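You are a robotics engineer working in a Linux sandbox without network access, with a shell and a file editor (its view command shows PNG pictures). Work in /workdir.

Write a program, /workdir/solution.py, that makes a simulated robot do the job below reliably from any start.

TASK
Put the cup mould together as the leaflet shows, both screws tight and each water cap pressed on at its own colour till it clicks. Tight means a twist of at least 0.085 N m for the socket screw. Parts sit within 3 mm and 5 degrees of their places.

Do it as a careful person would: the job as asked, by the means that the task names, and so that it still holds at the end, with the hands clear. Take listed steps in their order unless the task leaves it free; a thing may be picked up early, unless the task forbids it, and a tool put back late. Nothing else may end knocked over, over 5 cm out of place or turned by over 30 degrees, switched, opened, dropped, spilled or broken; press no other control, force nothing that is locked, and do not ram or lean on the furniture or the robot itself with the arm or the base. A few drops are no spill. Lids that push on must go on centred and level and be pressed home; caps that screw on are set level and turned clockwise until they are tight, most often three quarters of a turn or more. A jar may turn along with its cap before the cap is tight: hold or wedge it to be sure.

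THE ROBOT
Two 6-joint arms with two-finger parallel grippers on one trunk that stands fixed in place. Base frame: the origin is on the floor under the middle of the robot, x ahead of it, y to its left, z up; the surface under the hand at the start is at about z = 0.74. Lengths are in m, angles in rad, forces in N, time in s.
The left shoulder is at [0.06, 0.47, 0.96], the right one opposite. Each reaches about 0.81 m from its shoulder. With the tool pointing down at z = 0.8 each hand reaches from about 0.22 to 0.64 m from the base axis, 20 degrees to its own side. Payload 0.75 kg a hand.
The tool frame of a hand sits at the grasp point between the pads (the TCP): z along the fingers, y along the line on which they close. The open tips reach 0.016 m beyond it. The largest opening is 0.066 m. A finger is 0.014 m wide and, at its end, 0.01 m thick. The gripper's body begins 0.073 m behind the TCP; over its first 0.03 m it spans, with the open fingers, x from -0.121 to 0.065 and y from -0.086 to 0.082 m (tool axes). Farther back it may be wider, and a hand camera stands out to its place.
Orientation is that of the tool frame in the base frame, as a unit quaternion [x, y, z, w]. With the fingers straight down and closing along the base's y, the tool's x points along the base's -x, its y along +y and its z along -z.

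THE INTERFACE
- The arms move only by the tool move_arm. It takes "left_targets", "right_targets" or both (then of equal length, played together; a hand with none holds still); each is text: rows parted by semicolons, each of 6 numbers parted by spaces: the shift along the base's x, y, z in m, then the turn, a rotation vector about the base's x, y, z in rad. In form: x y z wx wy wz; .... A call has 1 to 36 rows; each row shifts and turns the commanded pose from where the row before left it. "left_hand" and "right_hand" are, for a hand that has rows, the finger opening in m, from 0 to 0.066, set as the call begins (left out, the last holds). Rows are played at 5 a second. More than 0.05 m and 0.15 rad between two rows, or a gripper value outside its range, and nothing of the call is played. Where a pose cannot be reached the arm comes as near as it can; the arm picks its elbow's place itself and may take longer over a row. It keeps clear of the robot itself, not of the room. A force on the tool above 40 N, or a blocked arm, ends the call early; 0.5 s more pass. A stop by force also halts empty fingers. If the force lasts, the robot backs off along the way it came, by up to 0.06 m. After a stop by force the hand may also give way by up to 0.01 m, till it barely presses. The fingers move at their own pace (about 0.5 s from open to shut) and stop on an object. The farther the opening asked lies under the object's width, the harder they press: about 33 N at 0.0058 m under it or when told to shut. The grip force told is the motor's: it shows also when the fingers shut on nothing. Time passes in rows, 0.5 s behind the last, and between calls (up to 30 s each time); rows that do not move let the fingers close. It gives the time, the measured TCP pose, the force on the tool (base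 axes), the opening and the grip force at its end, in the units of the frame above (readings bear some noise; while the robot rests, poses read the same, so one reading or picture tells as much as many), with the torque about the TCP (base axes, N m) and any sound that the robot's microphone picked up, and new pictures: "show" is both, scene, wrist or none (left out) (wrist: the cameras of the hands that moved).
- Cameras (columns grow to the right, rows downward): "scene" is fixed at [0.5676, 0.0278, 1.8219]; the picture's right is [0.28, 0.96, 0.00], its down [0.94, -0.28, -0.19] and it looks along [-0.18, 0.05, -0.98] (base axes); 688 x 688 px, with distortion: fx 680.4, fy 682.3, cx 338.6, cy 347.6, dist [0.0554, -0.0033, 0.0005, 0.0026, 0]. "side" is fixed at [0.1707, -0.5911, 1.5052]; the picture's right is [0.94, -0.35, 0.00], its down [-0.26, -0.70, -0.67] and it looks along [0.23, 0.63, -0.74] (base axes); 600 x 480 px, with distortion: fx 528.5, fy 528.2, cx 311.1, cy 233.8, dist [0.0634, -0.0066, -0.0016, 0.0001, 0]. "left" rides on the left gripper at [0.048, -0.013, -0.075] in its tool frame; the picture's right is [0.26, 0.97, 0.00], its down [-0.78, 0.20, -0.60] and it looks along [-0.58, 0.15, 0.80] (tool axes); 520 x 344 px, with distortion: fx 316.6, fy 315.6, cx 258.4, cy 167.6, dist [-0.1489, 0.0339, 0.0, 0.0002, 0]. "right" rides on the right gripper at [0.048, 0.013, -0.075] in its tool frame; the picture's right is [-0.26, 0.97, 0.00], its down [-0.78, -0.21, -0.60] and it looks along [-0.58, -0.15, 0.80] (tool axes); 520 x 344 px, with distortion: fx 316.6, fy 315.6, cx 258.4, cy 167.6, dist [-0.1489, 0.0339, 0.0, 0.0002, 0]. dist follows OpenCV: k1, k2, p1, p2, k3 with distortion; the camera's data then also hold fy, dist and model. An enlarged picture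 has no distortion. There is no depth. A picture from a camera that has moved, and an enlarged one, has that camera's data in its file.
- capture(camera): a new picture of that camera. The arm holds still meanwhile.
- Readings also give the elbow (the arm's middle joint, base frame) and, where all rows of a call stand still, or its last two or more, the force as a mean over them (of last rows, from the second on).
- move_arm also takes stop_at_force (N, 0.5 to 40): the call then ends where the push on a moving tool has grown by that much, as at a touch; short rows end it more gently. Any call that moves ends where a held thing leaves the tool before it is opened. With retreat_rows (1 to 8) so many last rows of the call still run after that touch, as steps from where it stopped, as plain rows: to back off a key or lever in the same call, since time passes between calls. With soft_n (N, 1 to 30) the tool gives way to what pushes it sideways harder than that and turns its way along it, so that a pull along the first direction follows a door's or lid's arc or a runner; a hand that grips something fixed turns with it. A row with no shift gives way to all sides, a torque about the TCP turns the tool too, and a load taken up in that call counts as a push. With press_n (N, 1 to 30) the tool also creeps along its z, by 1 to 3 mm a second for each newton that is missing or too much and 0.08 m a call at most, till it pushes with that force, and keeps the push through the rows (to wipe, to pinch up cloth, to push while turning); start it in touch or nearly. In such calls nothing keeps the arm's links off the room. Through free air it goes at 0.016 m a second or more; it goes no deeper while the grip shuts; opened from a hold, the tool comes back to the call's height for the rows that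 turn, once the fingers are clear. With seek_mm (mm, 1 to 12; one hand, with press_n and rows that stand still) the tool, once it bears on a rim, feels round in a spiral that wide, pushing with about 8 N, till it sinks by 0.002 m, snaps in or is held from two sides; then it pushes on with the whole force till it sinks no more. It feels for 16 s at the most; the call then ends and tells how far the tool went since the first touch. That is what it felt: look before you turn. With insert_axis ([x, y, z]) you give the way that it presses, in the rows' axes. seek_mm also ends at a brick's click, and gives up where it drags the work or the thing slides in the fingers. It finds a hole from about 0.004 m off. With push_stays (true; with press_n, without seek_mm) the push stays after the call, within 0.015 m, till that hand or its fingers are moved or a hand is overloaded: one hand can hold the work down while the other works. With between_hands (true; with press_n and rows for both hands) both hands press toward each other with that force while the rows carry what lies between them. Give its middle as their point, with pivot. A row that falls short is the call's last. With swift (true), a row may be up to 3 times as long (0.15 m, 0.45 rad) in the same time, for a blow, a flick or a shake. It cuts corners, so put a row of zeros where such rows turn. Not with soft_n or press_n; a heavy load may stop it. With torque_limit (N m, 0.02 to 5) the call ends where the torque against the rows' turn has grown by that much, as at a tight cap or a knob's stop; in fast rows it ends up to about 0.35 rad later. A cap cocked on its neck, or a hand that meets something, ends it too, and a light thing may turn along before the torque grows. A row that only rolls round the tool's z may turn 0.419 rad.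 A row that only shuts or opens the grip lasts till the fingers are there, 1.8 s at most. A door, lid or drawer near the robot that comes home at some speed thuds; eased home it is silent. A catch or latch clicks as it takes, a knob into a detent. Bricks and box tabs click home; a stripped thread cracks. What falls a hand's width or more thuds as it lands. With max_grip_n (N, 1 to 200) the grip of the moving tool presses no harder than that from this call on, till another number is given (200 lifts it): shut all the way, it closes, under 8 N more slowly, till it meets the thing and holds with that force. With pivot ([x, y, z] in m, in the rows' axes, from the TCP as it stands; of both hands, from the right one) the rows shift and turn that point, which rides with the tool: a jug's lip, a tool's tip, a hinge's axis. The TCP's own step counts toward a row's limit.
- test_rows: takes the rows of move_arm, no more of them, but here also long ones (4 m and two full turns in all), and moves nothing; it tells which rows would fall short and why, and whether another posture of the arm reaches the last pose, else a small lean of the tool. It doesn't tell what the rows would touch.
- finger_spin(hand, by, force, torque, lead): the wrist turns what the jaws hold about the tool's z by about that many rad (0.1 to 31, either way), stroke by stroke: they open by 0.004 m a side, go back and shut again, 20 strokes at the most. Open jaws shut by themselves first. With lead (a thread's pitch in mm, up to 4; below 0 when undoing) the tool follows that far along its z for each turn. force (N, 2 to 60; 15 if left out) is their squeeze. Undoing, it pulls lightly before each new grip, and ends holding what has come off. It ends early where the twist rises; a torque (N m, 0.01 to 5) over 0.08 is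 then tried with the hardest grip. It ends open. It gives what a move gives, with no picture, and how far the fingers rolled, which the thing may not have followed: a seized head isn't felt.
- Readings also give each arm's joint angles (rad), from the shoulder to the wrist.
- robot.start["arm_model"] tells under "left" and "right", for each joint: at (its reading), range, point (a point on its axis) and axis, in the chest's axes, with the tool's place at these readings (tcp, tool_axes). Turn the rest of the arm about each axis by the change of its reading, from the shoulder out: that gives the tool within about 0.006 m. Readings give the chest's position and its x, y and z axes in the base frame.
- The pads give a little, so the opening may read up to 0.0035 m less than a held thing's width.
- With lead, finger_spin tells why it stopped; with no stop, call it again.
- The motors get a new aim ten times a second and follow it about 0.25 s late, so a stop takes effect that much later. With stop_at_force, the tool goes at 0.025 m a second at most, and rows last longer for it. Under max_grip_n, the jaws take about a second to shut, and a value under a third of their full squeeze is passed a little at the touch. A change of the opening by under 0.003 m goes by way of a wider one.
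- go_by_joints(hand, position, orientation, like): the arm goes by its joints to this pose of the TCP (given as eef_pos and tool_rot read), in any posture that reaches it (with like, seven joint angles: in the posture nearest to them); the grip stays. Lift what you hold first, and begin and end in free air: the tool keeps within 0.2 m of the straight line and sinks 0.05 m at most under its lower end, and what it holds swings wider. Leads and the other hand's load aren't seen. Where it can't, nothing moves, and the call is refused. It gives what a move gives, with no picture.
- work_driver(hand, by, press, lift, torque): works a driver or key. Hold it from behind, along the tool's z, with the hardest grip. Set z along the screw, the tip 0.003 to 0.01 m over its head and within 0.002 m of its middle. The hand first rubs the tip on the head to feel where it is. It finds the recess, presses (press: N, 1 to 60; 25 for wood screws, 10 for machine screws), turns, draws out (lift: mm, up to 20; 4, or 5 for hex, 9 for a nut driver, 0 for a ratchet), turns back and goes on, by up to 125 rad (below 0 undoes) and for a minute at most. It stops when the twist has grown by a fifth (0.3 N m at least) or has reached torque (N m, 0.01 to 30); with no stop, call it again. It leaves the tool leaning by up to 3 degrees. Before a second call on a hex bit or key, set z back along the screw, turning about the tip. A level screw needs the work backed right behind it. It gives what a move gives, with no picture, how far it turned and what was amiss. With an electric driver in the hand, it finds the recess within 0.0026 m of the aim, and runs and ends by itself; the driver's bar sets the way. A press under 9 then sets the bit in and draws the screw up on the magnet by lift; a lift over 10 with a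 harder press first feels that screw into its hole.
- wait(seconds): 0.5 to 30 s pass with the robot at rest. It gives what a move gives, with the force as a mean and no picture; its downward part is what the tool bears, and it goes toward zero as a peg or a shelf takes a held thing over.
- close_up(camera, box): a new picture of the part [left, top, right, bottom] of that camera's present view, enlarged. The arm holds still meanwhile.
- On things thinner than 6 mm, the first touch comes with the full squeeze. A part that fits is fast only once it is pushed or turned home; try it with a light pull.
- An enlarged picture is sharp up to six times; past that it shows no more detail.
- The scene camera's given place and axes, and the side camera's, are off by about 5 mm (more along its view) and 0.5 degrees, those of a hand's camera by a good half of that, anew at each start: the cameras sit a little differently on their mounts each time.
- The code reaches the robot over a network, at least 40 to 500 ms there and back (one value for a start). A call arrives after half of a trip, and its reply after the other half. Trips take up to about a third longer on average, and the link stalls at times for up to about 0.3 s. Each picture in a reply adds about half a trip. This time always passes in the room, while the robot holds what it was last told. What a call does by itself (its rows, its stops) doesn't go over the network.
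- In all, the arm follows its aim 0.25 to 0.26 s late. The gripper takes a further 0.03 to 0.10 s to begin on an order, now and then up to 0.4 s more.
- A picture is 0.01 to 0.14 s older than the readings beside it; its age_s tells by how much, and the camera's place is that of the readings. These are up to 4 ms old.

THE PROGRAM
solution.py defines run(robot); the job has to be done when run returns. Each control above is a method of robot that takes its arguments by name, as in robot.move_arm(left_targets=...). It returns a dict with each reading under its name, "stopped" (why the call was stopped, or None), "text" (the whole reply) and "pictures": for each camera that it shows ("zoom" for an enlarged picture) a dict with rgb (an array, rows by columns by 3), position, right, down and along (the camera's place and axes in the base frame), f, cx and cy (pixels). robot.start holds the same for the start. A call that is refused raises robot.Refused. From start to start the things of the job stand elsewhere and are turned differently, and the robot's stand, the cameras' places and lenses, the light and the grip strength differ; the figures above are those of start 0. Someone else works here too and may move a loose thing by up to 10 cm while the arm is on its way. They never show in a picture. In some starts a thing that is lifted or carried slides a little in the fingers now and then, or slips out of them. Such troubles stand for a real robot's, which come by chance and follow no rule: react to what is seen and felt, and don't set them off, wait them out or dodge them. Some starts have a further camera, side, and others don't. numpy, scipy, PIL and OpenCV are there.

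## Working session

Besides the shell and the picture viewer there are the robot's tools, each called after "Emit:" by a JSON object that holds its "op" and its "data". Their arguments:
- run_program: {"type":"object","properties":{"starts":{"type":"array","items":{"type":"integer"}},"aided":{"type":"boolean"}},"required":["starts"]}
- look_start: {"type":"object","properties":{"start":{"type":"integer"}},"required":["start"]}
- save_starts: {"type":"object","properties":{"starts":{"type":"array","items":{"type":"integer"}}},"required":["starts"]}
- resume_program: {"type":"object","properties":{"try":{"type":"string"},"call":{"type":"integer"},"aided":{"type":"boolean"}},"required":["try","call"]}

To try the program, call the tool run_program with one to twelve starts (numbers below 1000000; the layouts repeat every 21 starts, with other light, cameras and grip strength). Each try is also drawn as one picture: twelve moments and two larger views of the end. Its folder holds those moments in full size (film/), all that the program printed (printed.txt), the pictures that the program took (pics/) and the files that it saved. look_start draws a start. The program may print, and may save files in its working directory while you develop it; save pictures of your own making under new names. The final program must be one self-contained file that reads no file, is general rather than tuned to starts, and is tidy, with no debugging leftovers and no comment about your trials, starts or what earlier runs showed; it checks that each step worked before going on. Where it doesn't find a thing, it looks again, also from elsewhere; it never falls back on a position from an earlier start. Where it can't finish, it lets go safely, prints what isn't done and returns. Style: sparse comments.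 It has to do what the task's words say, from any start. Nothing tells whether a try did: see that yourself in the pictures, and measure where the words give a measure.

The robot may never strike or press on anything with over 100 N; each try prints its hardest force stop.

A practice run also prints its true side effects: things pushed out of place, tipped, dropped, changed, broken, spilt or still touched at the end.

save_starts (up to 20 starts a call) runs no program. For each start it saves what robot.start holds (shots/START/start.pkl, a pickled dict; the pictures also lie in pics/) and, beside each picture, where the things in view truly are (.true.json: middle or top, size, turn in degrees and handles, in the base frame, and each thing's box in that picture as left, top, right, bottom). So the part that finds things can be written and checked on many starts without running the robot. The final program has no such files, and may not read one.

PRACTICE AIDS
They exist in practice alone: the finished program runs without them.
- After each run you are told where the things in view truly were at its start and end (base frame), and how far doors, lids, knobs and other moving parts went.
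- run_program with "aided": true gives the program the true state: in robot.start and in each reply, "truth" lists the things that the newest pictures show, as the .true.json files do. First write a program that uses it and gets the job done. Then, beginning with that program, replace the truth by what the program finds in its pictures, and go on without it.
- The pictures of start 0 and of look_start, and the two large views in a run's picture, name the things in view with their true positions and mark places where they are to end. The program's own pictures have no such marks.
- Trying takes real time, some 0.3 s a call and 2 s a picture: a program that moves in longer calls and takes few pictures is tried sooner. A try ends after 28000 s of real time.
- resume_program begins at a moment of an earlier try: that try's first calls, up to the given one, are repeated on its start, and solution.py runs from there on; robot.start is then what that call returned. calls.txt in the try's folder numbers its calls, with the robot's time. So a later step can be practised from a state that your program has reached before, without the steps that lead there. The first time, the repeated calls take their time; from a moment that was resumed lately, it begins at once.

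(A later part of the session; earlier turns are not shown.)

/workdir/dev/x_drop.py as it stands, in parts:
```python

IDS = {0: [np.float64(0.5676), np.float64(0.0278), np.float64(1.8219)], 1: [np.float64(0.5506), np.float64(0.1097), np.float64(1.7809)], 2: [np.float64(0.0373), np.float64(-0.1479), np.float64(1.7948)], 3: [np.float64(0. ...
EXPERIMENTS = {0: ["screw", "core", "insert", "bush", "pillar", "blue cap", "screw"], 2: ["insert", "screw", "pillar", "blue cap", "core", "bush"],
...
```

View /workdir/my/z.png

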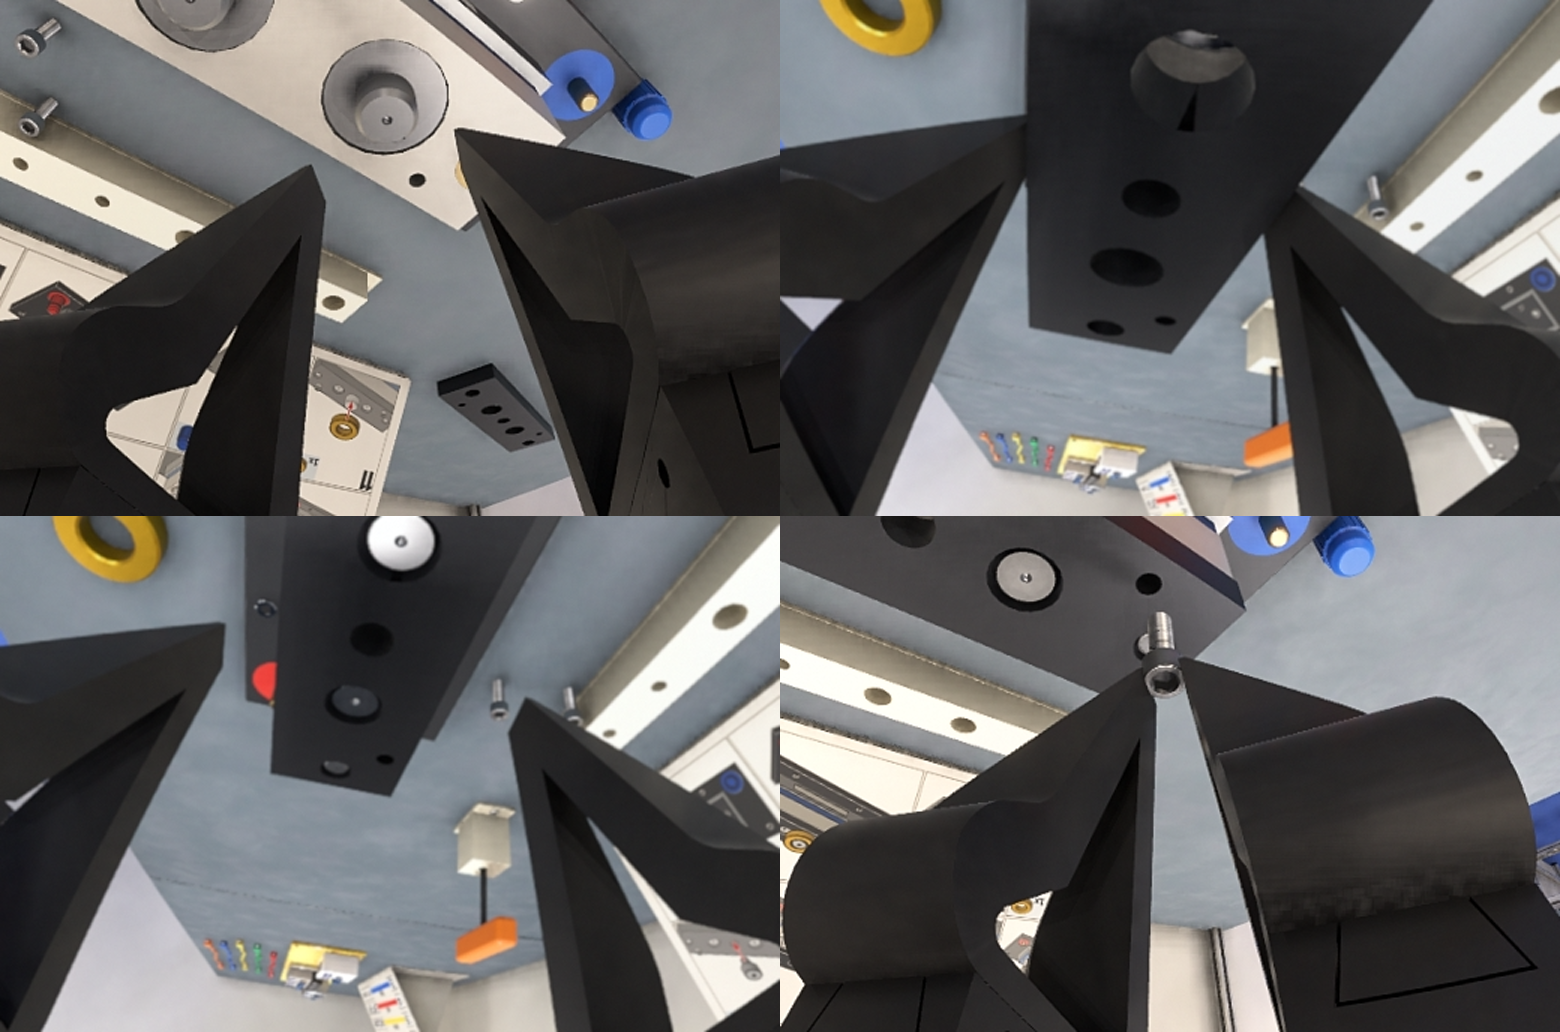

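```bash
cd /workdir && dev/L 024_start36 | awk '/\[290 /,/\[306 /' | grep -v "locate" | cut -c1-260; echo; dev/L 024_start37 | grep -v "still there\|locate\|barred\|looking for\|spots\| top " | sed -n '/screw right\|screw left/,$p' | sed 's/np.float64//g' | cut -c1-200 | grep -v "target\|load\|dipped\|ready\|pecked" | head -90
```

```text
[290 p81 584s 609r 85c] cavity left 22.0 [(np.float64(0.9), np.float64(0.0), 0.066, 0.055, 0.025, 0.0), (np.float64(0.7), np.float64(0.0), 0.066, 0.055, 0.05, 0.0)] [0.4417 0.2593 0.74 ] [ 0.4606 -0.0205 0.782 ] True
[292 p82 589s 613r 85c] seen cavity 0.83 [ 0.5 0.7 -0. ]
[294 p83 591s 616r 86c] seen cavity 0.81 [-0.4 -0.6 -0. ]
[294 p83 591s 616r 86c] room 4.0 4.0 [0. 0. 0.]
[296 p83 596s 617r 86c] at grasp [ 0.7 -1. -0. -8.9 -2.3 -7.5]
[297 p83 597s 618r 86c] gripped 0.0519 32.4 [ 0.5 -0.8 -0.1 -7.8 -1.5 -8.5]
[298 p83 602s 621r 86c] TEXT heard: thud | stopped in row 19 (left hand): the held thing left the tool; the commanded pose is now the measured one
[298 p83 602s 621r 86c] TROUBLE the left arm was stopped: stopped in row 19 (left hand): the held thing left the tool; the commanded pose is now the measured one
[304 p84 621s 629r 87c] still there blue cap 0.63 0.93 [0.2 0.3]
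[304 p84 621s 629r 87c] looking for ['cavity']
[304 p84 621s 631r 89c] found cavity 0.73 [0.5486 0.262 0.74 ] [ 0. -0. 1.]
[304 p84 621s 631r 89c] missing []
[304 p84 621s 631r 89c] cavity left 29.0 [(np.float64(1.0), np.float64(0.0), 0.066, 0.055, 0.025, 0.0), (np.float64(0.4), np.float64(0.0), 0.066, 0.055, 0.05, 0.0)] [0.5486 0.262 0.74 ] [ 0.4606 -0.0205 0.782 ] True
[308 p85 642s 640r 90c] seen cavity 0.8 [ 0. 1.1 -0. ]
[310 p86 645s 643r 90c] seen cavity 0.79 [ 1.1 -0.8 0. ]
[310 p86 645s 643r 90c] room 4.0 4.0 [0. 0. 0.]
[315 p86 654s 646r 90c] at grasp [-0.9 0.6 -0. -6.4 -9. 0.1]
[316 p86 656s 647r 90c] gripped 0.0517 33.1 [-0.9 0.6 -0. -6.4 -8. 1.8]
[317 p86 660s 650r 90c] lifted 0.0517 [2.4, -0.9, -9.0]
[318 p87 660s 651r 90c] in hand 0.88 [-0.97 -0.03 -0.09] [-0.13 0.44 0. ]
[320 p88 665s 655r 90c] in hand 0.9 [-1.03 -0.04 -0.08] [-0.2 0.45 -0.01]
[320 p88 665s 655r 91c] top 0.76 [-0.63 0.22]
[322 p89 667s 657r 91c] in hand 0.9 [-1.04 -0.05 -0.08] [-0.22 0.46 -0.01]
[322 p89 667s 657r 91c] top 0.75 [-0.64 0.1 ]
[322 p89 667s 657r 91c] hover [-1.96 0.75 41.86 -0.14 0.17 0.18]
[324 p89 670s 659r 91c] ready [ 0.58 0.53 1.96 -0.02 -0.52 -0.25] [ 0.24 -0.27]
[325 p89 671s 660r 91c] touch [ 0.37 0.73 40.57 -0.18 -0.52 -0.17] [-5.9, 5.8, -2.2]
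[326 p89 675s 662r 91c] rubbed [-2.42 -2.12 31.29 -0.86 0.47 -0.44] [-0.5, 0.0, -2.8]
[327 p90 675s 663r 91c] in hand 0.91 [-1.42 -0.04 -0.05] [-0.21 1.44 -0.01]
[327 p90 675s 663r 92c] top 0.85 [-0.83 0.43]
[327 p90 675s 663r 92c] now at [-2.59 -2.27 31.01 -0.94 1.44 -0.39]
[328 p90 678s 666r 92c] down [-0.59 0.09 19.34 -0.02 0.17 0.02] [0.2, -0.4, -2.6]
[329 p90 680s 667r 92c] down [-0.57 -0.31 7.23 -0.15 0.09 0.15] [-3.3, 2.9, -2.3]
[330 p90 681s 668r 92c] down [-0.26 0.31 0.69 -0.03 0.02 0.2 ] [-0.4, -0.4, -2.3]
[331 p90 683s 670r 92c] pressed 6 [-0.58 0.63 -0.02 -0.08 -0.2 0.21] [-4.3, 4.5, 2.3]
[332 p91 683s 670r 92c] in hand 0.89 [-1.47 -0.05 -0.04] [-0.21 1.55 -0.02]
[332 p91 683s 671r 92c] top 0.0 [-0.83 0.43]
[332 p91 683s 671r 92c] sits [-0.72 0.38 0.25 -0.19 -0.09 0.16]
[336 p92 688s 675r 92c] top 0.0 [-0.83 0.43]
[336 p92 688s 675r 92c] placed cavity True 0.94 [ 0.3 1. 0.2 -0.7 1.5 2.6]
[337 p92 692s 682r 96c] insert right 8.0 [(np.float64(0.5), np.float64(1.31), 0.032, 0.055, 0.025, 0.0), (np.float64(9.2), np.float64(2.36), 0.032, 0.055, 0.05, 0.0)] [ 0.3025 -0.283 0.74 ] [ 0.4607 -0.0505 0.782 ] True
[341 p93 712s 692r 97c] seen insert 0.7 [ 0. -0.2 -0. ]
[343 p94 715s 694r 97c] seen insert 0.62 [ 0.5 -0.1 -0. ]
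[343 p94 715s 694r 97c] room 2.0 2.6 [0. 0. 0.]
[350 p94 726s 699r 97c] at grasp [ 0.9 0.3 0.1 -1.1 -4.8 -0.3]
[351 p94 727s 699r 97c] gripped 0.0169 32.8 [ 0.8 1. 0.2 4.1 -2.4 -1.4]
[352 p94 731s 702r 97c] lifted 0.0169 [0.3, -0.6, -6.1]
[353 p95 731s 702r 97c] in hand 0.88 [ 0.79 0.01 -0.22] [0.09 0.1 0. ]
[355 p96 736s 706r 97c] in hand 0.81 [ 0.67 0.02 -0.27] [ 0.16 0.25 -0. ]
[355 p96 736s 706r 98c] top 0.88 [-0.01 0.26]
[357 p97 738s 708r 98c] in hand 0.8 [ 0.73 0.03 -0.31] [ 0.18 0.19 -0. ]
[357 p97 738s 709r 98c] top 0.92 [-0.02 0.34]
[357 p97 738s 709r 98c] hover [ 0.17 -0.94 33.17 -0.01 -0.15 0.31]
[361 p97 744s 712r 99c] ready [ 0.09 -0.14 1.74 0.16 -0.02 0.16] [-0.14 -0.37]
[362 p97 746s 713r 99c] touch [ 0.12 0.34 28.04 0.27 0.04 0.14] [0.0, -0.9, 1.0]
[363 p97 750s 717r 99c] rubbed [-2.43 0.16 21.01 0.34 0.91 0.17] [-3.8, -4.7, -0.6]
[364 p98 750s 719r 99c] wide 0.73 0.73 [-0. -0. 0.1 6.8 -6.2 -0. ]
[364 p98 750s 719r 99c] in hand 0.73 [ 1.17 0.04 -0.2 ] [ 0.21 -0.62 0. ]
[364 p98 750s 719r 100c] top 0.92 [-0.31 0.18]
[364 p98 750s 719r 100c] now at [-0.98 0.1 20.17 0.42 0.41 0.55]
[365 p98 753s 722r 100c] down [ 0.61 0.23 10.75 -0.18 0.03 0.04] [0.2, 0.0, 1.3]
[366 p98 754s 725r 100c] down [ 0.97 0.1 0.09 0.06 -0.2 -0.24] [1.4, 2.0, 1.0]
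[367 p98 756s 726r 100c] pressed 6 [ 0.4 0.5 -0.8 0.12 0.09 0.01] [-4.6, -5.8, 3.5]
[368 p99 756s 728r 100c] wide 0.6 0.62 [ -0.2 -0.3 0.4 -16.2 15.8 -0. ]
[368 p99 756s 728r 100c] in hand 0.6 [ 0.39 0.02 -0.04] [ 0.23 0.38 -0. ]
[368 p99 756s 728r 101c] top 0.94 [-0.38 0.22]
[368 p99 756s 728r 101c] sits [-0.4 0.32 0.18 0.1 1.01 -0.08]
[372 p100 762s 732r 101c] top 0.96 [-0.44 0.26]
[372 p100 762s 732r 101c] placed insert True 0.72 [ -0.7 -0.6 3.1 -5.8 -17.3 -0. ]
[373 p100 766s 734r 102c] insert right 22.0 [(np.float64(0.1), np.float64(0.79), 0.032, 0.055, 0.025, 0.0), (np.float64(9.2), np.float64(2.49), 0.032, 0.055, 0.05, 0.0)] [ 0.5224 -0.2091 0.74 ] [0.4606 0.0095 0.782 ] True
[375 p101 771s 738r 102c] seen insert 0.0 [0. 0. 0.]
[375 p101 771s 738r 102c] TROUBLE the insert is not where it was
[379 p102 780s 742r 103c] still there collar 0.83 0.96 [-0.3 -0.4]
[379 p102 780s 742r 103c] still there screw 0.54 1.0 [ 0.4 -0.2]
[379 p102 780s 742r 103c] looking for ['insert']
[379 p102 780s 755r 112c] spots 29
[379 p102 780s 756r 112c] found insert 0.54 [ 0.4572 -0.208 0.74 ] [-0. 0. 1.]
[379 p102 780s 756r 112c] missing []
[388 p108 809s 782r 121c] postures [(0.55, 0.0, 0.0, 1.0), (0.21, -0.0, 0.0, -1.0), (0.21, 0.6, 0.8, 0.0), (0.21, 0.7, 0.7, 0.0), (0.2, 1.0, 0.1, 0.0)]
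[388 p108 809s 782r 121c] NOTE examined insert True 0.55 [ 0.4572 -0.208 0.76 ] [0. 0. 1.]
[388 p108 809s 783r 121c] insert right 15.0 [(np.float64(0.0), np.float64(0.6), 0.032, 0.055, 0.025, 0.0), (np.float64(9.8), np.float64(2.49), 0.032, 0.055, 0.05, 0.0)] [ 0.4572 -0.208 0.74 ] [0.4606 0.0095 0.782 ] True
[390 p109 821s 790r 122c] seen insert 0.62 [-0. -0.1 -0. ]
[392 p110 824s 793r 122c] seen insert 0.62 [ 0.2 0.1 -0. ]
[392 p110 824s 793r 122c] room 2.0 3.0 [3.1 2.4 1. ]
[398 p110 834s 797r 122c] at grasp [-0.9 -0. -1.1 -0.7 6.5 1.9]
[399 p110 835s 798r 122c] gripped 0.0166 33.1 [ 0.3 0.4 -0.4 0.2 2.3 3.2]
[400 p110 840s 801r 122c] lifted 0.0166 [0.6, 0.9, -6.3]
[401 p111 840s 802r 122c] in hand 0.82 [ 1.4 -0.17 0.08] [-0.08 -0.46 0. ]
[403 p112 844s 805r 122c] in hand 0.8 [ 1.46 -0.19 0.04] [-0.13 -0.48 -0. ]
[403 p112 844s 806r 123c] top 0.92 [-0.47 0.28]
[405 p113 847s 808r 123c] in hand 0.81 [ 1.5 -0.17 0.11] [-0.13 -0.6 -0. ]
[405 p113 847s 809r 123c] top 0.93 [-0.5 0.33]
[405 p113 847s 809r 123c] hover [-0.84 -2.53 32.75 0.16 0.32 -0.59]
[411 p113 856s 818r 123c] ready [-0.47 0. 0.7 0.36 0.13 -0.04] [-0.39 -0.5 ]
[412 p113 858s 819r 123c] touch [-1.13 -0.4 27.03 0.29 0.48 -0.13] [-4.9, -6.2, -0.2]
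[413 p113 862s 826r 123c] rubbed [-4.15 0.47 21.5 0.17 1.06 0.1 ] [0.4, 0.2, 0.1]
[414 p114 862s 827r 124c] wide 0.64 0.76 [ 0.2 0.2 -0.1 66.8 -50.6 -0.5]
[414 p114 862s 827r 124c] in hand 0.76 [ 4.58 -0.16 0.24] [-0.12 -5.4 -0.01]
[414 p114 862s 828r 124c] top 0.91 [-0.53 -0.19]
[414 p114 862s 828r 124c] now at [-0.31 0.15 21.58 0.3 -3.58 -0.04]
[415 p114 865s 833r 124c] down [-0.62 0.29 12.58 -0.03 -0.58 -0.26] [-3.9, -7.6, -0.3]
[416 p114 867s 836r 124c] down [-0.7 -1.02 4.98 -0.12 -0.08 0.25] [-6.6, -8.7, 0.2]
[417 p114 868s 838r 124c] down [-0.73 -0.05 1.66 0.11 0.08 0.23] [-6.8, -9.0, -0.4]
[418 p114 870s 839r 124c] down [-0.31 -0.4 1.39 -0.19 0.04 -0.25] [-9.1, -10.9, -0.6]
[419 p114 871s 840r 124c] pressed 6 [ 0.37 -0.41 0.61 -0.19 -0.19 -0.31] [-0.7, -0.4, 5.7]
[420 p115 871s 842r 125c] wide 0.58 0.59 [ -0.1 -0.2 0.3 -19.5 15.5 -0. ]
[420 p115 871s 842r 125c] in hand 0.58 [ 3.93 -0.18 0.23] [-0.1 -4.46 -0. ]
[420 p115 871s 842r 125c] top 0.99 [-0.54 -0.31]
[420 p115 871s 842r 125c] sits [-0.42 0.12 0.16 -0.1 0.95 -0.31]
[424 p116 877s 847r 126c] top 0.96 [-0.6 -0.35]
[424 p116 877s 847r 126c] placed insert True 0.78 [ -0.4 -0.3 2.5 12.7 -17.8 -0. ]
[425 p116 880s 851r 127c] runner left 15.0 [(np.float64(0.3), np.float64(3.14), 0.052, 0.055, 0.025, 0.0), (np.float64(0.9), np.float64(3.14), 0.052, 0.055, 0.025, 0.0)] [0.6715 0.3185 0.74 ] [0.6 0.36 0.74] False
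[429 p117 898s 859r 128c] seen runner 0.79 [-0.3 0.2 0. ]
[431 p118 901s 861r 128c] seen runner 0.8 [-0.3 -0. 0. ]
[431 p118 901s 861r 128c] room -7.0 -6.0 [ 3.6 -1.3 1. ]
[448 p118 926s 876r 128c] NOTE not settled [ 2.3 0.3 3.3 -12.4 -23.5 -9.2]
[465 p118 950s 893r 129c] NOTE not settled [ 1.6 -0.7 3. -6.7 -33.4 3.4]
[484 p118 978s 912r 129c] NOTE not settled [ 2.7 0.3 3.2 -10.2 -35. -5.1]
[484 p118 978s 912r 129c] TROUBLE the fingers do not get round the part
[488 p119 987s 918r 129c] looking for ['runner']
[488 p119 987s 921r 132c] found runner 0.79 [0.6604 0.3193 0.74 ] [0. 0. 1.]
[488 p119 987s 921r 132c] missing []
[488 p119 987s 923r 133c] runner left 22.0 [(np.float64(0.1), np.float64(3.14), 0.052, 0.055, 0.025, 0.0), (np.float64(1.1), np.float64(3.14), 0.052, 0.055, 0.025, 0.0)] [0.6604 0.3193 0.74 ] [0.6 0.36 0.74] False
[490 p120 996s 927r 134c] seen runner 0.79 [ 1.4 -0.2 -0. ]
[492 p121 998s 929r 134c] seen runner 0.8 [ 0.7 -0.3 0. ]
[492 p121 998s 929r 134c] room -7.0 -5.5 [ 3.5 -1.1 1.5]
[502 p121 1015s 939r 134c] at grasp [-1.9 -1.5 0.2 4.3 19.6 1. ]
[503 p121 1016s 940r 134c] gripped 0.04 32.9 [-2.3 -1.4 0. 5.4 21.3 -0.9]
[504 p121 1021s 943r 134c] lifted 0.04 [3.2, -1.1, -6.4]
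[505 p122 1021s 944r 134c] in hand 0.89 [-0.05 1.57 0.82] [1.14 0.06 0.15]
[507 p123 1028s 948r 135c] in hand 0.95 [-0.05 1.5 0.8 ] [1.12 0.06 0.16]
[509 p123 1032s 951r 135c] lowered [-0.32 -0.18 1.23 -0.19 0.26 0.72] [-3.2, 0.9, 2.0]
[510 p123 1032s 952r 135c] lowered [-0.32 -0.18 1.23 -0.19 0.26 0.72] [-4.1, 0.8, 3.0]
[511 p123 1034s 952r 135c] lowered [-0.31 -0.18 1.23 -0.19 0.22 0.83] [-4.0, 1.1, 3.7]
[512 p123 1034s 953r 135c] lowered [ 0.12 -0.2 0.14 -0.2 0.1 0.82] [-3.7, 0.5, 2.2]
[513 p124 1034s 954r 135c] in hand 0.99 [-0.03 1.51 0.8 ] [1.15 0.04 0.16]
[513 p124 1034s 954r 135c] standing [ 0.15 -0.15 0.2 -0.14 0.05 0.83]
[517 p125 1040s 958r 136c] seen runner 0.78 [-0. -0.4 0. ]
[518 p125 1045s 960r 136c] runner left 22.0 [(np.float64(0.8), np.float64(3.14), 0.066, 0.055, 0.025, 0.0), (np.float64(1.2), np.float64(0.0), 0.066, 0.055, 0.025, 0.0)] [0.5991 0.3597 0.74 ] [ 0.4606 -0.0205 0.81 ] True
[520 p126 1051s 964r 136c] seen runner 0.77 [-0.1 -0.2 0. ]
[522 p127 1054s 965r 137c] seen runner 0.76 [-1.1 -0.4 -0. ]
[522 p127 1054s 966r 137c] room 4.0 4.0 [0. 0. 0.]
[525 p127 1059s 968r 137c] at grasp [-0.6 -0.7 0.7 -8.2 8.1 -4.1]
[526 p127 1061s 969r 137c] gripped 0.0518 32.8 [ -0.6 -0.3 0.6 -10.2 9.4 -5.9]
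[527 p127 1066s 972r 137c] lifted 0.0518 [4.0, -0.9, -6.2]
[528 p128 1066s 973r 137c] in hand 0.98 [1.14 0.1 0.78] [ 0.12 -0.74 0.14]
[530 p129 1071s 978r 137c] in hand 0.91 [0.96 0.02 0.92] [ 0.17 -0.63 0.22]
[530 p129 1071s 978r 137c] top 0.8 [-0.71 -0.44]
[532 p130 1074s 981r 137c] in hand 0.95 [1.13 0.1 0.76] [ 0.23 -0.73 0.15]
[532 p130 1074s 981r 138c] top 0.0 [-0.71 -0.44]
[532 p130 1074s 981r 138c] hover [-2.32 1.05 14.99 -0.32 0.31 0.37]
[535 p130 1079s 985r 138c] ready [ 0.47 0.09 3.46 -0.16 -0.33 -0.04] [-0.42 0.09]
[536 p130 1080s 986r 138c] touch [ 1.33 -1.42 13.42 -0.5 -0.52 -0.43] [-4.3, 4.1, -0.6]
[537 p130 1084s 993r 138c] rubbed [-1.7 -2.58 4.39 -1.18 0.21 -0.45] [-5.7, 5.9, -1.4]
[538 p131 1084s 994r 138c] in hand 0.93 [1.16 0.12 0.74] [ 0.27 -0.75 0.15]
[538 p131 1084s 995r 138c] top 0.0 [-0.71 -0.44]
[538 p131 1084s 995r 138c] now at [-1.43 -1.62 4.5 -1.35 0.17 -0.41]
[539 p131 1086s 1000r 138c] down [-0.01 -0.39 1.46 -0.03 0.09 -0.22] [9.0, -9.2, -3.8]
[540 p131 1088s 1002r 138c] down [ 0.13 -0.54 0.56 0.02 -0.18 0.14] [10.4, -11.1, -3.8]
[541 p131 1089s 1005r 138c] pressed 6 [-0.28 -1.05 0.41 -0.16 -0.06 0.26] [2.4, -1.2, -3.5]
[542 p132 1089s 1006r 138c] in hand 0.94 [1.13 0.12 0.74] [ 0.32 -0.63 0.1 ]
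[542 p132 1089s 1006r 139c] top 0.0 [-0.71 -0.44]
[542 p132 1089s 1006r 139c] sits [ 0.31 -0.97 0.58 -0.32 0.05 0.26]
[546 p133 1094s 1011r 139c] top 0.0 [-0.71 -0.44]
[546 p133 1094s 1012r 139c] placed runner True 0.98 [-1.5 0.3 0.6 -0.1 1.2 2.1]
[547 p133 1098s 1018r 144c] screw right 22.0 [(np.float64(0.4), np.float64(1.18), 0.024, 0.055, 0.034, 0.0), (np.float64(1.5), np.float64(2.49), 0.024, 0.055, 0.025, 0.0)] [ 0.5378 -0.1041 0.74 ] [0.4436 0.0365 0.81 ] True
[551 p134 1119s 1030r 145c] seen screw 0.7 [ 0.9 -0.5 -0. ]
[553 p135 1122s 1033r 145c] seen screw 0.69 [-0.4 0.3 -0. ]
[553 p135 1122s 1033r 145c] room 4.0 4.0 [0. 0. 0.]
[560 p135 1135s 1038r 145c] at grasp [ 0. 0.6 0.4 -3.3 -8.6 -2.7]
[561 p135 1136s 1039r 145c] gripped 0.0086 33.0 [ -0.5 1. 0.2 -6.1 -10.2 0.2]
[562 p135 1140s 1042r 145c] lifted 0.0086 [1.5, 2.1, -3.9]
[563 p136 1140s 1043r 145c] in hand 0.89 [ 0.61 -0.04 -0.79] [-0.01 -1.04 0. ]
[565 p137 1145s 1047r 146c] wide 0.68 0.83 [ -0.3 -0.4 -0.6 98.1 -74.7 -0.4]
[565 p137 1145s 1047r 146c] in hand 0.83 [ 3.06 -0.08 -1.19] [-0.02 -8.1 0. ]
[565 p137 1145s 1047r 146c] top 0.98 [-0.06 0.08]
[566 p137 1148s 1051r 148c] posts 69 [array([-0.06, 0.21, 0.13]), array([-0.27, -0.06, 0.11])]
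[569 p139 1156s 1059r 149c] target 0.88 [-1.38 -0.11 -0.46]
[569 p139 1156s 1059r 149c] barred [-0.5 0.38 0.93 -0.95 0.7 ] [-1.48 0.49 0.92 1.53 0.9 ] 1.0 0.25 -0.014 0.012
[569 p139 1156s 1059r 149c] barred [-0.5 0.38 0.93 -0.95 0.7 ] [-1.48 0.49 0.92 1.53 0.9 ] 1.0 0.42 -0.014 0.012
[569 p139 1156s 1059r 149c] barred [-0.5 0.38 0.93 -0.95 0.7 ] [-1.48 0.49 0.92 1.53 0.9 ] 1.0 0.27 -0.014 0.012
[569 p139 1156s 1059r 149c] barred [-0.5 0.38 0.93 -0.95 0.7 ] [-1.48 0.49 0.92 1.53 0.9 ] 0.88 0.16 -0.01 0.012
[573 p141 1168s 1068r 150c] target 0.85 [-0.69 0.83 -1.22]
[573 p141 1168s 1071r 151c] load 0.56 0.82 [ 0.14 -0.57 1.05 -24.76 -25.47 0.42]
[573 p141 1168s 1071r 151c] load 0.56 0.46 [-0.22 0.53 -1.59 22. 2.31 0.1 ]
[573 p141 1168s 1071r 151c] hovering [-0.61 -1.66 7.31 -1.55 1.72 -0.2 ]
[581 p141 1182s 1080r 152c] ready [-0.23 0.03 -0.58 -0.2 1.37 -0.16] [-0.09 -0.06]
[582 p141 1183s 1081r 152c] dipped [-1.2 0.03 -1.99 -0.2 1.66 -0.15] [-7.8, -9.9, -1.3]
[584 p143 1183s 1083r 152c] target 0.82 [-0.64 1.34 -0.82]
[584 p143 1183s 1083r 152c] barred [-1.48 0.49 0.93 1.53 0.91] [-0.51 0.37 0.92 -0.94 0.7 ] 1.0 0.24 -0.014 0.012
[584 p143 1183s 1083r 153c] barred [-1.48 0.49 0.93 1.53 0.91] [-0.51 0.37 0.92 -0.94 0.7 ] 1.0 0.41 -0.014 0.012
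[584 p143 1183s 1083r 153c] barred [-1.48 0.49 0.93 1.53 0.91] [-0.51 0.37 0.92 -0.94 0.7 ] 1.0 0.26 -0.014 0.012
[584 p143 1183s 1083r 153c] barred [-1.48 0.49 0.93 1.53 0.91] [-0.51 0.37 0.92 -0.94 0.7 ] 0.85 0.15 -0.013 0.012
< truncated lines 194-859 >
... 7. ]
[2441 p457 4122s 4684r 297c] turned 3532.0 0.0083 [10.7, 9.7, -0.6] [-0.08, 0.14, 0.06] [-0.4 0.8 1.2 1.9 0.5 -0. ]
[2444 p458 4126s 4688r 298c] top 0.94 [0.31 1.1 ]
[2445 p459 4126s 4690r 298c] heading 30.5 0.25
[2454 p459 4139s 4699r 298c] shut 0.0085 [-0.6 0.5 0.1 5.6 7.4 7.3]
[2455 p459 4142s 4704r 298c] turned 3561.0 0.0085 [9.5, 8.3, -1.2] [-0.08, 0.15, 0.04] [-0.4 0.6 0.9 -2.9 -2.1 0. ]
[2458 p460 4146s 4708r 299c] top 0.95 [0.3 1.14]
[2459 p461 4146s 4709r 299c] heading 3.4 0.78
[2468 p461 4159s 4724r 299c] shut 0.0085 [-2.6 0.2 -0.3 -7.7 11.3 2.5]
[2469 p461 4162s 4734r 299c] turned 3591.0 0.0085 [5.0, 4.5, -0.9] [0.04, 0.09, 0.04] [-1.6 0.8 1.3 -2. -5.2 0. ]
[2472 p462 4166s 4739r 300c] top 0.95 [0.3 1.19]
[2473 p463 4166s 4740r 300c] heading 33.2 0.76
[2479 p463 4176s 4751r 300c] shut 0.0086 [ 0.7 -0.5 4.1 0.7 2.3 -2.3]
[2480 p463 4178s 4757r 300c] turned 3621.0 0.0086 [10.4, 8.7, -1.9] [-0.13, 0.13, -0.01] [ 0.1 0.9 2.6 0.4 -6. 0. ]
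[2483 p464 4182s 4761r 301c] top 0.92 [0.32 1.22]
[2484 p465 4182s 4762r 301c] heading 5.3 0.28
[2486 p465 4186s 4764r 301c] shut 0.0089 [-0.9 -0. 1.6 -3.6 3.8 0.7]
[2487 p465 4189s 4768r 301c] turned 3650.0 0.0089 [10.9, 9.4, -0.3] [-0.07, 0.15, 0.0] [-0. 0.7 1.3 3.5 0. -0. ]
[2490 p466 4193s 4772r 302c] top 0.92 [0.33 1.24]
[2491 p467 4193s 4773r 302c] heading 34.5 0.26
[2500 p467 4206s 4788r 302c] shut 0.0085 [ 0.6 -0.4 2.7 -1.4 7.1 3.7]
[2501 p467 4209s 4799r 302c] turned 3680.0 0.0085 [7.7, 6.4, -1.8] [-0.06, 0.13, 0.0] [ 0.6 -0.1 0.8 -1.1 -4.7 0. ]
[2504 p468 4213s 4804r 302c] top 0.91 [0.35 1.25]
[2505 p469 4213s 4805r 302c] heading 4.1 0.26
[2507 p469 4217s 4809r 302c] shut 0.0088 [-0. 0.1 5.4 -3.7 1.7 1. ]
[2508 p469 4220s 4821r 303c] turned 3710.0 0.0087 [4.8, 5.3, -2.4] [0.02, 0.05, 0.01] [ 0.5 -0.1 1. -2.3 -3.3 0. ]
[2511 p470 4224s 4826r 303c] top 0.91 [0.36 1.27]
[2512 p471 4224s 4827r 303c] heading 36.6 0.28
[2521 p471 4237s 4843r 303c] shut 0.0087 [-0.4 -0.7 0.1 -5. 8.2 -1.3]
[2522 p471 4240s 4850r 303c] turned 3740.0 0.0087 [10.0, 8.0, -1.6] [-0.1, 0.14, 0.02] [ 0.1 -1.6 -1.2 -2.9 2.9 -0. ]
[2525 p472 4244s 4857r 304c] top 0.93 [0.36 1.19]
[2526 p473 4244s 4858r 304c] heading 5.5 0.27
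[2530 p473 4251s 4862r 304c] shut 0.0087 [ 0.5 -0.6 0.4 0.7 -5.1 -3.8]
[2531 p473 4253s 4866r 304c] turned 3770.0 0.0087 [10.6, 9.2, -0.5] [-0.08, 0.16, 0.02] [ 0.5 -1.2 1.6 2.9 -8.9 -0. ]
[2534 p474 4258s 4870r 305c] top 0.92 [0.36 1.13]
[2535 p475 4258s 4871r 305c] heading 36.3 0.22
[2538 p475 4263s 4876r 305c] shut 0.0087 [ 0.7 -0.3 4.1 7.1 -5.1 1.6]
[2539 p475 4266s 4884r 305c] turned 3800.0 0.0087 [9.7, 9.7, -1.6] [-0.07, 0.17, -0.01] [ 0.3 -0.7 1.4 2.5 -6.2 -0. ]
[2542 p476 4270s 4890r 306c] top 0.94 [0.33 1.08]
[2543 p477 4270s 4891r 306c] heading 5.8 0.27
[2548 p477 4278s 4900r 306c] shut 0.0088 [-0.4 -0. 2.1 -5.3 5.6 0.2]
[2549 p477 4280s 4909r 306c] turned 3830.0 0.0087 [11.0, 9.3, -1.3] [-0.08, 0.14, -0.01] [ 0.4 -1. 0.6 -1.8 -3.3 0. ]
[2552 p478 4284s 4913r 307c] top 0.92 [0.31 1.03]
[2553 p479 4284s 4914r 307c] heading 34.0 0.24
[2562 p479 4297s 4929r 307c] shut 0.0081 [-0.1 0.9 2.8 1.6 5.4 4.6]
[2563 p479 4300s 4940r 307c] turned 3859.0 0.0081 [2.5, 2.0, -1.0] [0.07, -0.07, 0.0] [ 0.1 0.8 3. 5.8 -3.3 -0. ]
[2566 p480 4304s 4944r 307c] top 0.92 [0.3 1.02]
[2567 p481 4304s 4945r 308c] heading 7.2 0.27
[2572 p481 4313s 4955r 308c] shut 0.0087 [0.5 0.5 3.2 0.4 6. 6.4]
[2573 p481 4316s 4968r 308c] turned 3889.0 0.0087 [9.2, 7.4, 1.0] [-0.12, 0.06, 0.0] [ 0.3 0.1 2.8 0.8 -2.2 -0. ]
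[2576 p482 4320s 4975r 308c] top 0.91 [0.3 1.04]
[2577 p483 4320s 4976r 308c] heading 34.8 0.26
[2586 p483 4333s 4992r 308c] shut 0.0085 [-1.3 -0.8 0. 0.5 11.2 7.6]
[2587 p483 4336s 5003r 308c] turned 3919.0 0.0085 [9.4, 6.8, -0.5] [-0.1, 0.19, -0.01] [ 0.5 -0.3 -0.1 0.2 1.6 0. ]
[2590 p484 4340s 5009r 309c] top 0.92 [0.3 1.06]
[2591 p485 4340s 5011r 309c] heading 6.8 0.26
[2598 p485 4350s 5019r 309c] shut 0.0088 [ 0.2 -0. 3.2 -12.8 0.9 5. ]
[2599 p485 4353s 5029r 309c] turned 3949.0 0.0088 [10.0, 10.2, -1.6] [-0.07, 0.15, 0.0] [-0.1 0.6 1.4 3.7 -0.7 -0. ]
[2602 p486 4357s 5034r 310c] top 0.92 [0.33 1.07]
[2603 p487 4357s 5036r 310c] heading 34.6 0.29
[2606 p487 4362s 5040r 310c] shut 0.0086 [-0.4 0.1 2.6 0.4 5.3 -0.4]
[2607 p487 4365s 5047r 310c] turned 3978.0 0.0086 [5.8, 4.9, -2.9] [-0.01, 0.06, 0.01] [-0.8 0.7 1.6 0.4 5.9 0. ]
[2610 p488 4369s 5051r 311c] top 0.91 [0.35 1.08]
[2611 p489 4369s 5052r 311c] heading 6.8 0.3
[2620 p489 4382s 5069r 311c] shut 0.0087 [-0.5 -0.6 -0.7 -3.5 4.9 4. ]
[2621 p489 4384s 5078r 311c] turned 4008.0 0.0089 [10.1, 9.6, -1.9] [-0.05, 0.14, 0.01] [ 0.3 0.4 1.8 0.1 -0.6 0. ]
[2624 p490 4388s 5084r 312c] top 0.94 [0.37 1.05]
[2625 p491 4388s 5086r 312c] heading 35.6 0.2
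[2634 p491 4401s 5096r 312c] shut 0.0083 [-0.3 0.4 0.1 10.8 -1.7 -0.5]
[2635 p491 4403s 5107r 312c] turned 4038.0 0.0083 [-0.3, 0.0, -3.7] [0.14, -0.09, 0.0] [ 0. -1. 0.1 -1.4 -4. 0. ]
[2638 p492 4407s 5113r 312c] top 0.93 [0.36 1.03]
[2639 p493 4407s 5114r 313c] heading 7.5 0.27
[2648 p493 4420s 5129r 313c] shut 0.0089 [-0.2 -0.2 -0.3 -1.2 11. -1.1]
[2649 p493 4423s 5137r 313c] turned 4068.0 0.0089 [4.7, 4.7, -2.9] [0.0, -0.06, 0.02] [ 0. -0.1 0.7 0.8 -1.1 -0. ]
[2652 p494 4427s 5143r 313c] top 0.93 [0.35 1. ]
[2653 p495 4427s 5145r 313c] heading 35.5 0.83
[2662 p495 4441s 5161r 313c] shut 0.0083 [-1. 0.4 2.2 -2.8 11.6 -0.8]
[2663 p495 4444s 5170r 314c] turned 4098.0 0.0083 [10.1, 8.0, 0.2] [-0.16, 0.1, 0.02] [ 0.3 0.3 2.1 4. -5.5 -0. ]
[2666 p496 4448s 5176r 314c] top 0.91 [0.34 0.98]
[2667 p497 4448s 5177r 314c] heading 9.4 0.25
[2675 p497 4460s 5189r 314c] shut 0.0087 [-0.4 0.7 0.7 1.3 9.2 -1.5]
[2676 p497 4463s 5198r 314c] turned 4127.0 0.0087 [6.4, 5.0, -1.8] [0.07, 0.0, 0.0] [ 0.3 0.3 0.2 0.8 -5. 0. ]
[2679 p498 4467s 5204r 315c] top 0.92 [0.33 0.97]
[2680 p499 4467s 5206r 315c] heading 31.8 0.25
[2684 p499 4473s 5215r 315c] shut 0.0087 [ 1. -0.3 3.6 4.6 3.5 0.6]
[2685 p499 4476s 5227r 315c] turned 4157.0 0.0087 [9.4, 8.5, -1.6] [-0.11, 0.17, 0.05] [ 0.7 -0.3 1.3 2.9 -1.2 -0. ]
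[2688 p500 4480s 5234r 316c] top 0.93 [0.3 1.03]
[2689 p501 4480s 5235r 316c] heading 57.4 0.27
[2691 p501 4484s 5237r 316c] shut 0.0085 [-0.2 -0.4 1.1 -0.8 3. -1.5]
[2692 p501 4487s 5248r 316c] turned 4187.0 0.0085 [9.6, 6.7, 0.7] [-0.1, 0.19, 0.0] [ 0.4 -0.1 1.2 0.1 -3.5 0. ]
[2694 p501 4491s 5252r 316c] TROUBLE the screw does not run down
[2696 p501 4495s 5255r 316c] run in right 8.0 [135. -45.] [0.0023 0. 0.0351]
[2698 p502 4498s 5259r 317c] top 0.9 [0.28 1.09]
[2699 p503 4498s 5260r 317c] heading 30.8 0.3
[2708 p503 4511s 5278r 317c] shut 0.0084 [-0.9 -1. -0.6 -6.7 10.3 5.5]
[2709 p503 4514s 5286r 317c] turned 4217.0 0.0084 [0.3, -0.4, -2.6] [0.13, -0.07, -0.01] [-0.9 -0.2 -0.2 -1.2 4.2 -0. ]
[2712 p504 4518s 5292r 318c] top 0.92 [0.28 1.14]
[2713 p505 4518s 5293r 318c] heading 1.4 0.31
[2722 p505 4531s 5311r 318c] shut 0.0085 [-0.1 1.4 4.4 2.3 7.7 -0.5]
[2723 p505 4533s 5325r 318c] turned 4247.0 0.0085 [8.4, 7.2, 1.1] [-0.19, 0.13, 0.05] [ 0.5 1.3 4.3 6.5 -7.5 -0. ]
[2726 p506 4538s 5332r 318c] top 0.93 [0.28 1.19]
[2727 p507 4538s 5333r 319c] heading 30.7 0.26
[2736 p507 4549s 5351r 319c] shut 0.0087 [-0.1 0.3 2.8 -1.2 0.6 6.5]
[2737 p507 4552s 5362r 319c] turned 4276.0 0.0087 [6.3, 6.9, -2.4] [-0.04, 0.1, -0.04] [-0.5 0.5 0.3 -6.4 -0.1 -0. ]
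[2740 p508 4556s 5369r 319c] top 0.93 [0.27 1.22]
[2741 p509 4556s 5371r 320c] heading 58.7 0.32
[2750 p509 4570s 5389r 320c] shut 0.0087 [ -0.5 -0.8 -1.7 -17.8 -3.2 -3.7]
[2751 p509 4573s 5400r 320c] turned 4307.0 0.0088 [9.2, 8.6, -1.3] [-0.07, 0.16, 0.0] [ 0.4 -0.4 -1. 3.7 -0. -0. ]
Traceback (most recent call last):
 File "solution.py", line 2809, in run
 job.work()
 ~~~~~~~~^^
 File "solution.py", line 2795, in work
 self.assemble()
 ~~~~~~~~~~~~~^^
 File "solution.py", line 2776, in assemble
 busy = self.advance(stage)
 File "solution.py", line 2757, in advance
 self.run_in(loose[0])
 ~~~~~~~~~~~^^^^^^^^^^
 File "solution.py", line 2600, in run_in
 arm.relax(opening)
 ~~~~~~~~~^^^^^^^^^
 File "solution.py", line 1388, in relax
 self.play([fk(self.side, self.q + self.sag(self.q))] * 2, opening)
 ~~~~~~~~~^^^^^^^^^^^^^^^^^^^^^^^^^^^^^^^^^^^^^^^^^^^^^^^^^^^^^^^^^
 File "solution.py", line 1324, in play
 self.call(self.robot.move_arm, **{f"{self.side}_targets": ";".join(rows[i:i + 36])}, **options)
 ~~~~~~~~~^^^^^^^^^^^^^^^^^^^^^^^^^^^^^^^^^^^^^^^^^^^^^^^^^^^^^^^^^^^^^^^^^^^^^^^^^^^^^^^^^^^^^^
 File "solution.py", line 1303, in call
 self.reading = control(**arguments)
 ~~~~~~~^^^^^^^^^^^^^
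 File "solution.py", line 1156, in f
 if time.time() - CALLS[2] > 5400: raise Late()
 ^^^^^^^^^^^^
<run_path>.Late
[2752 p509 4573s 5400r 320c] NOTE end

[431 p117 864s 843r 113c] screw left 22.0 [((1.0), (-1.19), 0.024, 0.055, 0.036, 0.0), ((1.5), (0.79), 0.024, 0.055, 0.025, 0.0)] [0.5531 0.0263 0.74 ] [0.4433 0.0774 0.81 ] True
[433 p118 870s 846r 113c] seen screw 0.67 [ 0.8 0.1 -0. ]
[435 p119 873s 849r 114c] seen screw 0.66 [-0.1 -0.8 -0. ]
[435 p119 873s 849r 114c] room 4.0 4.0 [0. 0. 0.]
[440 p119 882s 853r 114c] at grasp [ 0.1 0.4 0.8 1.8 -3.3 6. ]
[441 p119 882s 853r 114c] gripped 0.0076 26.7 [ 0.9 0.2 1.5 1.2 -6.1 7.6]
[442 p119 887s 857r 114c] lifted 0.0076 [12.9, -9.6, 0.6]
[443 p120 887s 858r 114c] wide 0.34 0.62 [-0.3 1. -0.7 -8.2 -3.5 -0.1]
[443 p120 887s 858r 114c] in hand 0.62 [-0.78 0.08 -0.72] [ 0.01 -0.51 -0. ]
[445 p121 891s 861r 114c] in hand 0.71 [-0.74 0.16 -0.47] [ 0.01 -1.27 0. ]
[446 p121 893s 864r 116c] posts 66 [array([-0.27, 0.03, 0.13]), array([-0.04, -0.22, 0.13])]
[454 p125 918s 888r 120c] hovering [-4.14 -0.58 3.36 0.47 0.93 -0.06]
[516 p141 1024s 1010r 135c] NOTE pecks screw runner 4
[517 p141 1028s 1014r 135c] down [-0.4 1.6 -0.36 0.27 0.14 -0. ] [-0.7, 0.2, 2.3]
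[522 p142 1040s 1037r 136c] placed screw False 0.72 [-0.2 -0.5 -0.8 4.9 0.9 0. ]
[523 p142 1044s 1042r 138c] screw left 36.0 [((12.6), (-0.41), 0.019, 0.055, 0.036, 0.0), ((5.6), (-0.93), 0.019, 0.055, 0.025, 0.0)] [0.6173 0.0102 0.74 ] [0.48 0.34 0.74] False
[525 p143 1051s 1045r 138c] seen screw 0.55 [-1.2 0. -0. ]
[527 p144 1054s 1048r 139c] seen screw 0.54 [-0.1 0.6 -0. ]
[527 p144 1054s 1048r 139c] room 0.8 3.7 [ 2.6 -2.3 2.9]
[541 p144 1076s 1058r 139c] at grasp [-0.1 0.7 -0.6 10.1 9.9 -2.5]
[542 p144 1077s 1059r 139c] gripped 0.0 21.0 [ 0.1 0.6 -0.8 6.4 9.3 -3.1]
[542 p144 1077s 1059r 139c] TROUBLE the fingers missed the screw
[546 p145 1086s 1065r 141c] missing ['screw']
[557 p154 1097s 1093r 154c] missing ['screw']
[566 p160 1131s 1137r 174c] postures [(0.41, 0.1, 1.0, 0.1), (0.41, 0.1, 1.0, 0.1), (0.4, 0.1, 1.0, 0.1), (0.33, 0.4, 0.9, 0.1), (0.3, -0.0, -0.9, -0.5)]
[566 p160 1131s 1137r 174c] NOTE examined screw False 0.41 [ 0.6152 -0.0085 0.7436] [0.13 0.98 0.14]
[566 p160 1131s 1138r 175c] TROUBLE no way to reach the screw
[569 p161 1153s 1148r 177c] missing ['screw']
[580 p170 1163s 1177r 192c] missing ['screw']
[589 p176 1199s 1213r 210c] postures [(0.33, -0.0, -0.9, -0.4), (0.32, -0.0, -0.9, -0.4), (0.31, 0.1, 1.0, 0.1), (0.31, 0.1, 1.0, 0.1), (0.3, 0.1, 1.0, 0.1)]
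[589 p176 1199s 1213r 210c] NOTE examined screw False 0.33 [0.6178 0.0103 0.7506] [-0.05 -0.91 -0.42]
[591 p177 1220s 1224r 213c] missing ['screw']
[593 p178 1231s 1232r 216c] missing ['screw']
[595 p179 1239s 1241r 220c] missing ['screw']
[597 p180 1246s 1249r 224c] missing ['screw']
[599 p181 1252s 1257r 227c] missing ['screw']
[601 p182 1259s 1261r 228c] missing ['screw']
[603 p183 1262s 1265r 230c] missing ['screw']
[605 p184 1267s 1270r 233c] missing ['screw']
[607 p185 1273s 1277r 237c] missing ['screw']
[609 p186 1280s 1283r 240c] missing ['screw']
[611 p187 1286s 1286r 240c] missing ['screw']
[613 p188 1289s 1289r 241c] missing ['screw']
[615 p189 1293s 1293r 244c] missing ['screw']
[617 p190 1299s 1300r 247c] missing ['screw']
[619 p190 1317s 1308r 247c] TEXT left hand out of reach, approached as far as the arm can: row 33 (row 33: the arm would meet the robot's body; short by 0.003 m and 0.052 rad)
[619 p190 1317s 1308r 247c] TROUBLE the left arm was stopped: out of reach
[621 p190 1320s 1309r 247c] TEXT left hand out of reach, approached as far as the arm can: row 4 (row 4: the arm would meet the robot's body; short by 0.011 m and 0.07 rad)
[621 p190 1320s 1309r 247c] TROUBLE the left arm was stopped: out of reach
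[625 p191 1336s 1320r 249c] missing ['screw']
[635 p200 1346s 1346r 263c] missing ['screw']
[644 p206 1380s 1387r 284c] postures [(0.34, 0.1, 1.0, 0.1), (0.34, -0.0, -0.9, -0.4), (0.33, 0.0, 0.9, 0.5), (0.32, 0.1, 1.0, 0.1), (0.29, 0.4, 0.9, 0.1)]
[644 p206 1380s 1387r 284c] NOTE examined screw False 0.34 [ 0.6155 -0.0092 0.7443] [0.14 0.98 0.11]
[644 p206 1380s 1388r 285c] TROUBLE no way to reach the screw
[647 p207 1402s 1400r 287c] missing ['screw']
[657 p216 1412s 1433r 301c] missing ['screw']
[666 p222 1447s 1464r 315c] postures [(0.3, -0.1, -0.9, -0.4), (0.29, -0.0, 0.9, 0.5), (0.29, -0.0, -0.9, -0.4), (0.29, 0.1, 0.9, 0.5), (0.28, -0.1, -0.9, -0.4)]
[666 p222 1447s 1464r 315c] NOTE examined screw False 0.3 [0.6172 0.0076 0.7494] [-0.09 -0.89 -0.44]
[668 p223 1464s 1472r 317c] missing ['screw']
[670 p224 1473s 1478r 319c] missing ['screw']
[672 p225 1480s 1484r 321c] missing ['screw']
[674 p226 1486s 1490r 324c] missing ['screw']
[676 p227 1491s 1498r 328c] missing ['screw']
[678 p228 1498s 1503r 329c] missing ['screw']
[680 p229 1502s 1509r 332c] missing ['screw']
[682 p230 1508s 1517r 336c] missing ['screw']
[684 p231 1515s 1527r 341c] missing ['screw']
[686 p232 1523s 1537r 344c] missing ['screw']
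[688 p233 1529s 1542r 345c] missing ['screw']
[690 p234 1533s 1546r 346c] missing ['screw']
[692 p235 1537s 1550r 348c] missing ['screw']
[694 p236 1542s 1557r 352c] missing ['screw']
[696 p236 1561s 1566r 352c] TEXT left hand out of reach, approached as far as the arm can: row 34 (row 34: the arm would meet the robot's body; short by 0.003 m and 0.052 rad)
[696 p236 1561s 1566r 352c] TROUBLE the left arm was stopped: out of reach
[698 p236 1564s 1567r 352c] TEXT left hand out of reach, approached as far as the arm can: row 4 (row 4: the arm would meet the robot's body; short by 0.01 m and 0.052 rad)
[698 p236 1564s 1567r 352c] TROUBLE the left arm was stopped: out of reach
[702 p237 1580s 1576r 354c] missing ['screw']
[712 p246 1589s 1603r 367c] missing ['screw']
[721 p252 1624s 1642r 387c] postures [(0.3, -0.0, -0.9, -0.4), (0.3, -0.1, -0.9, -0.5), (0.29, -0.1, -0.9, -0.4), (0.28, -0.1, -0.9, -0.4), (0.26, -0.1, -0.9, -0.4)]
[721 p252 1624s 1642r 387c] NOTE examined screw False 0.3 [0.616 0.0087 0.7497] [-0.03 -0.94 -0.35]
[723 p253 1646s 1654r 391c] missing ['screw']
[725 p254 1658s 1661r 394c] missing ['screw']
[727 p255 1665s 1669r 398c] missing ['screw']
[729 p256 1672s 1675r 401c] missing ['screw']
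[731 p257 1678s 1682r 404c] missing ['screw']
[733 p258 1684s 1685r 405c] missing ['screw']
[735 p259 1688s 1691r 408c] missing ['screw']
[737 p260 1694s 1698r 412c] missing ['screw']
[739 p261 1701s 1707r 417c] missing ['screw']
[741 p262 1709s 1716r 421c] missing ['screw']
```

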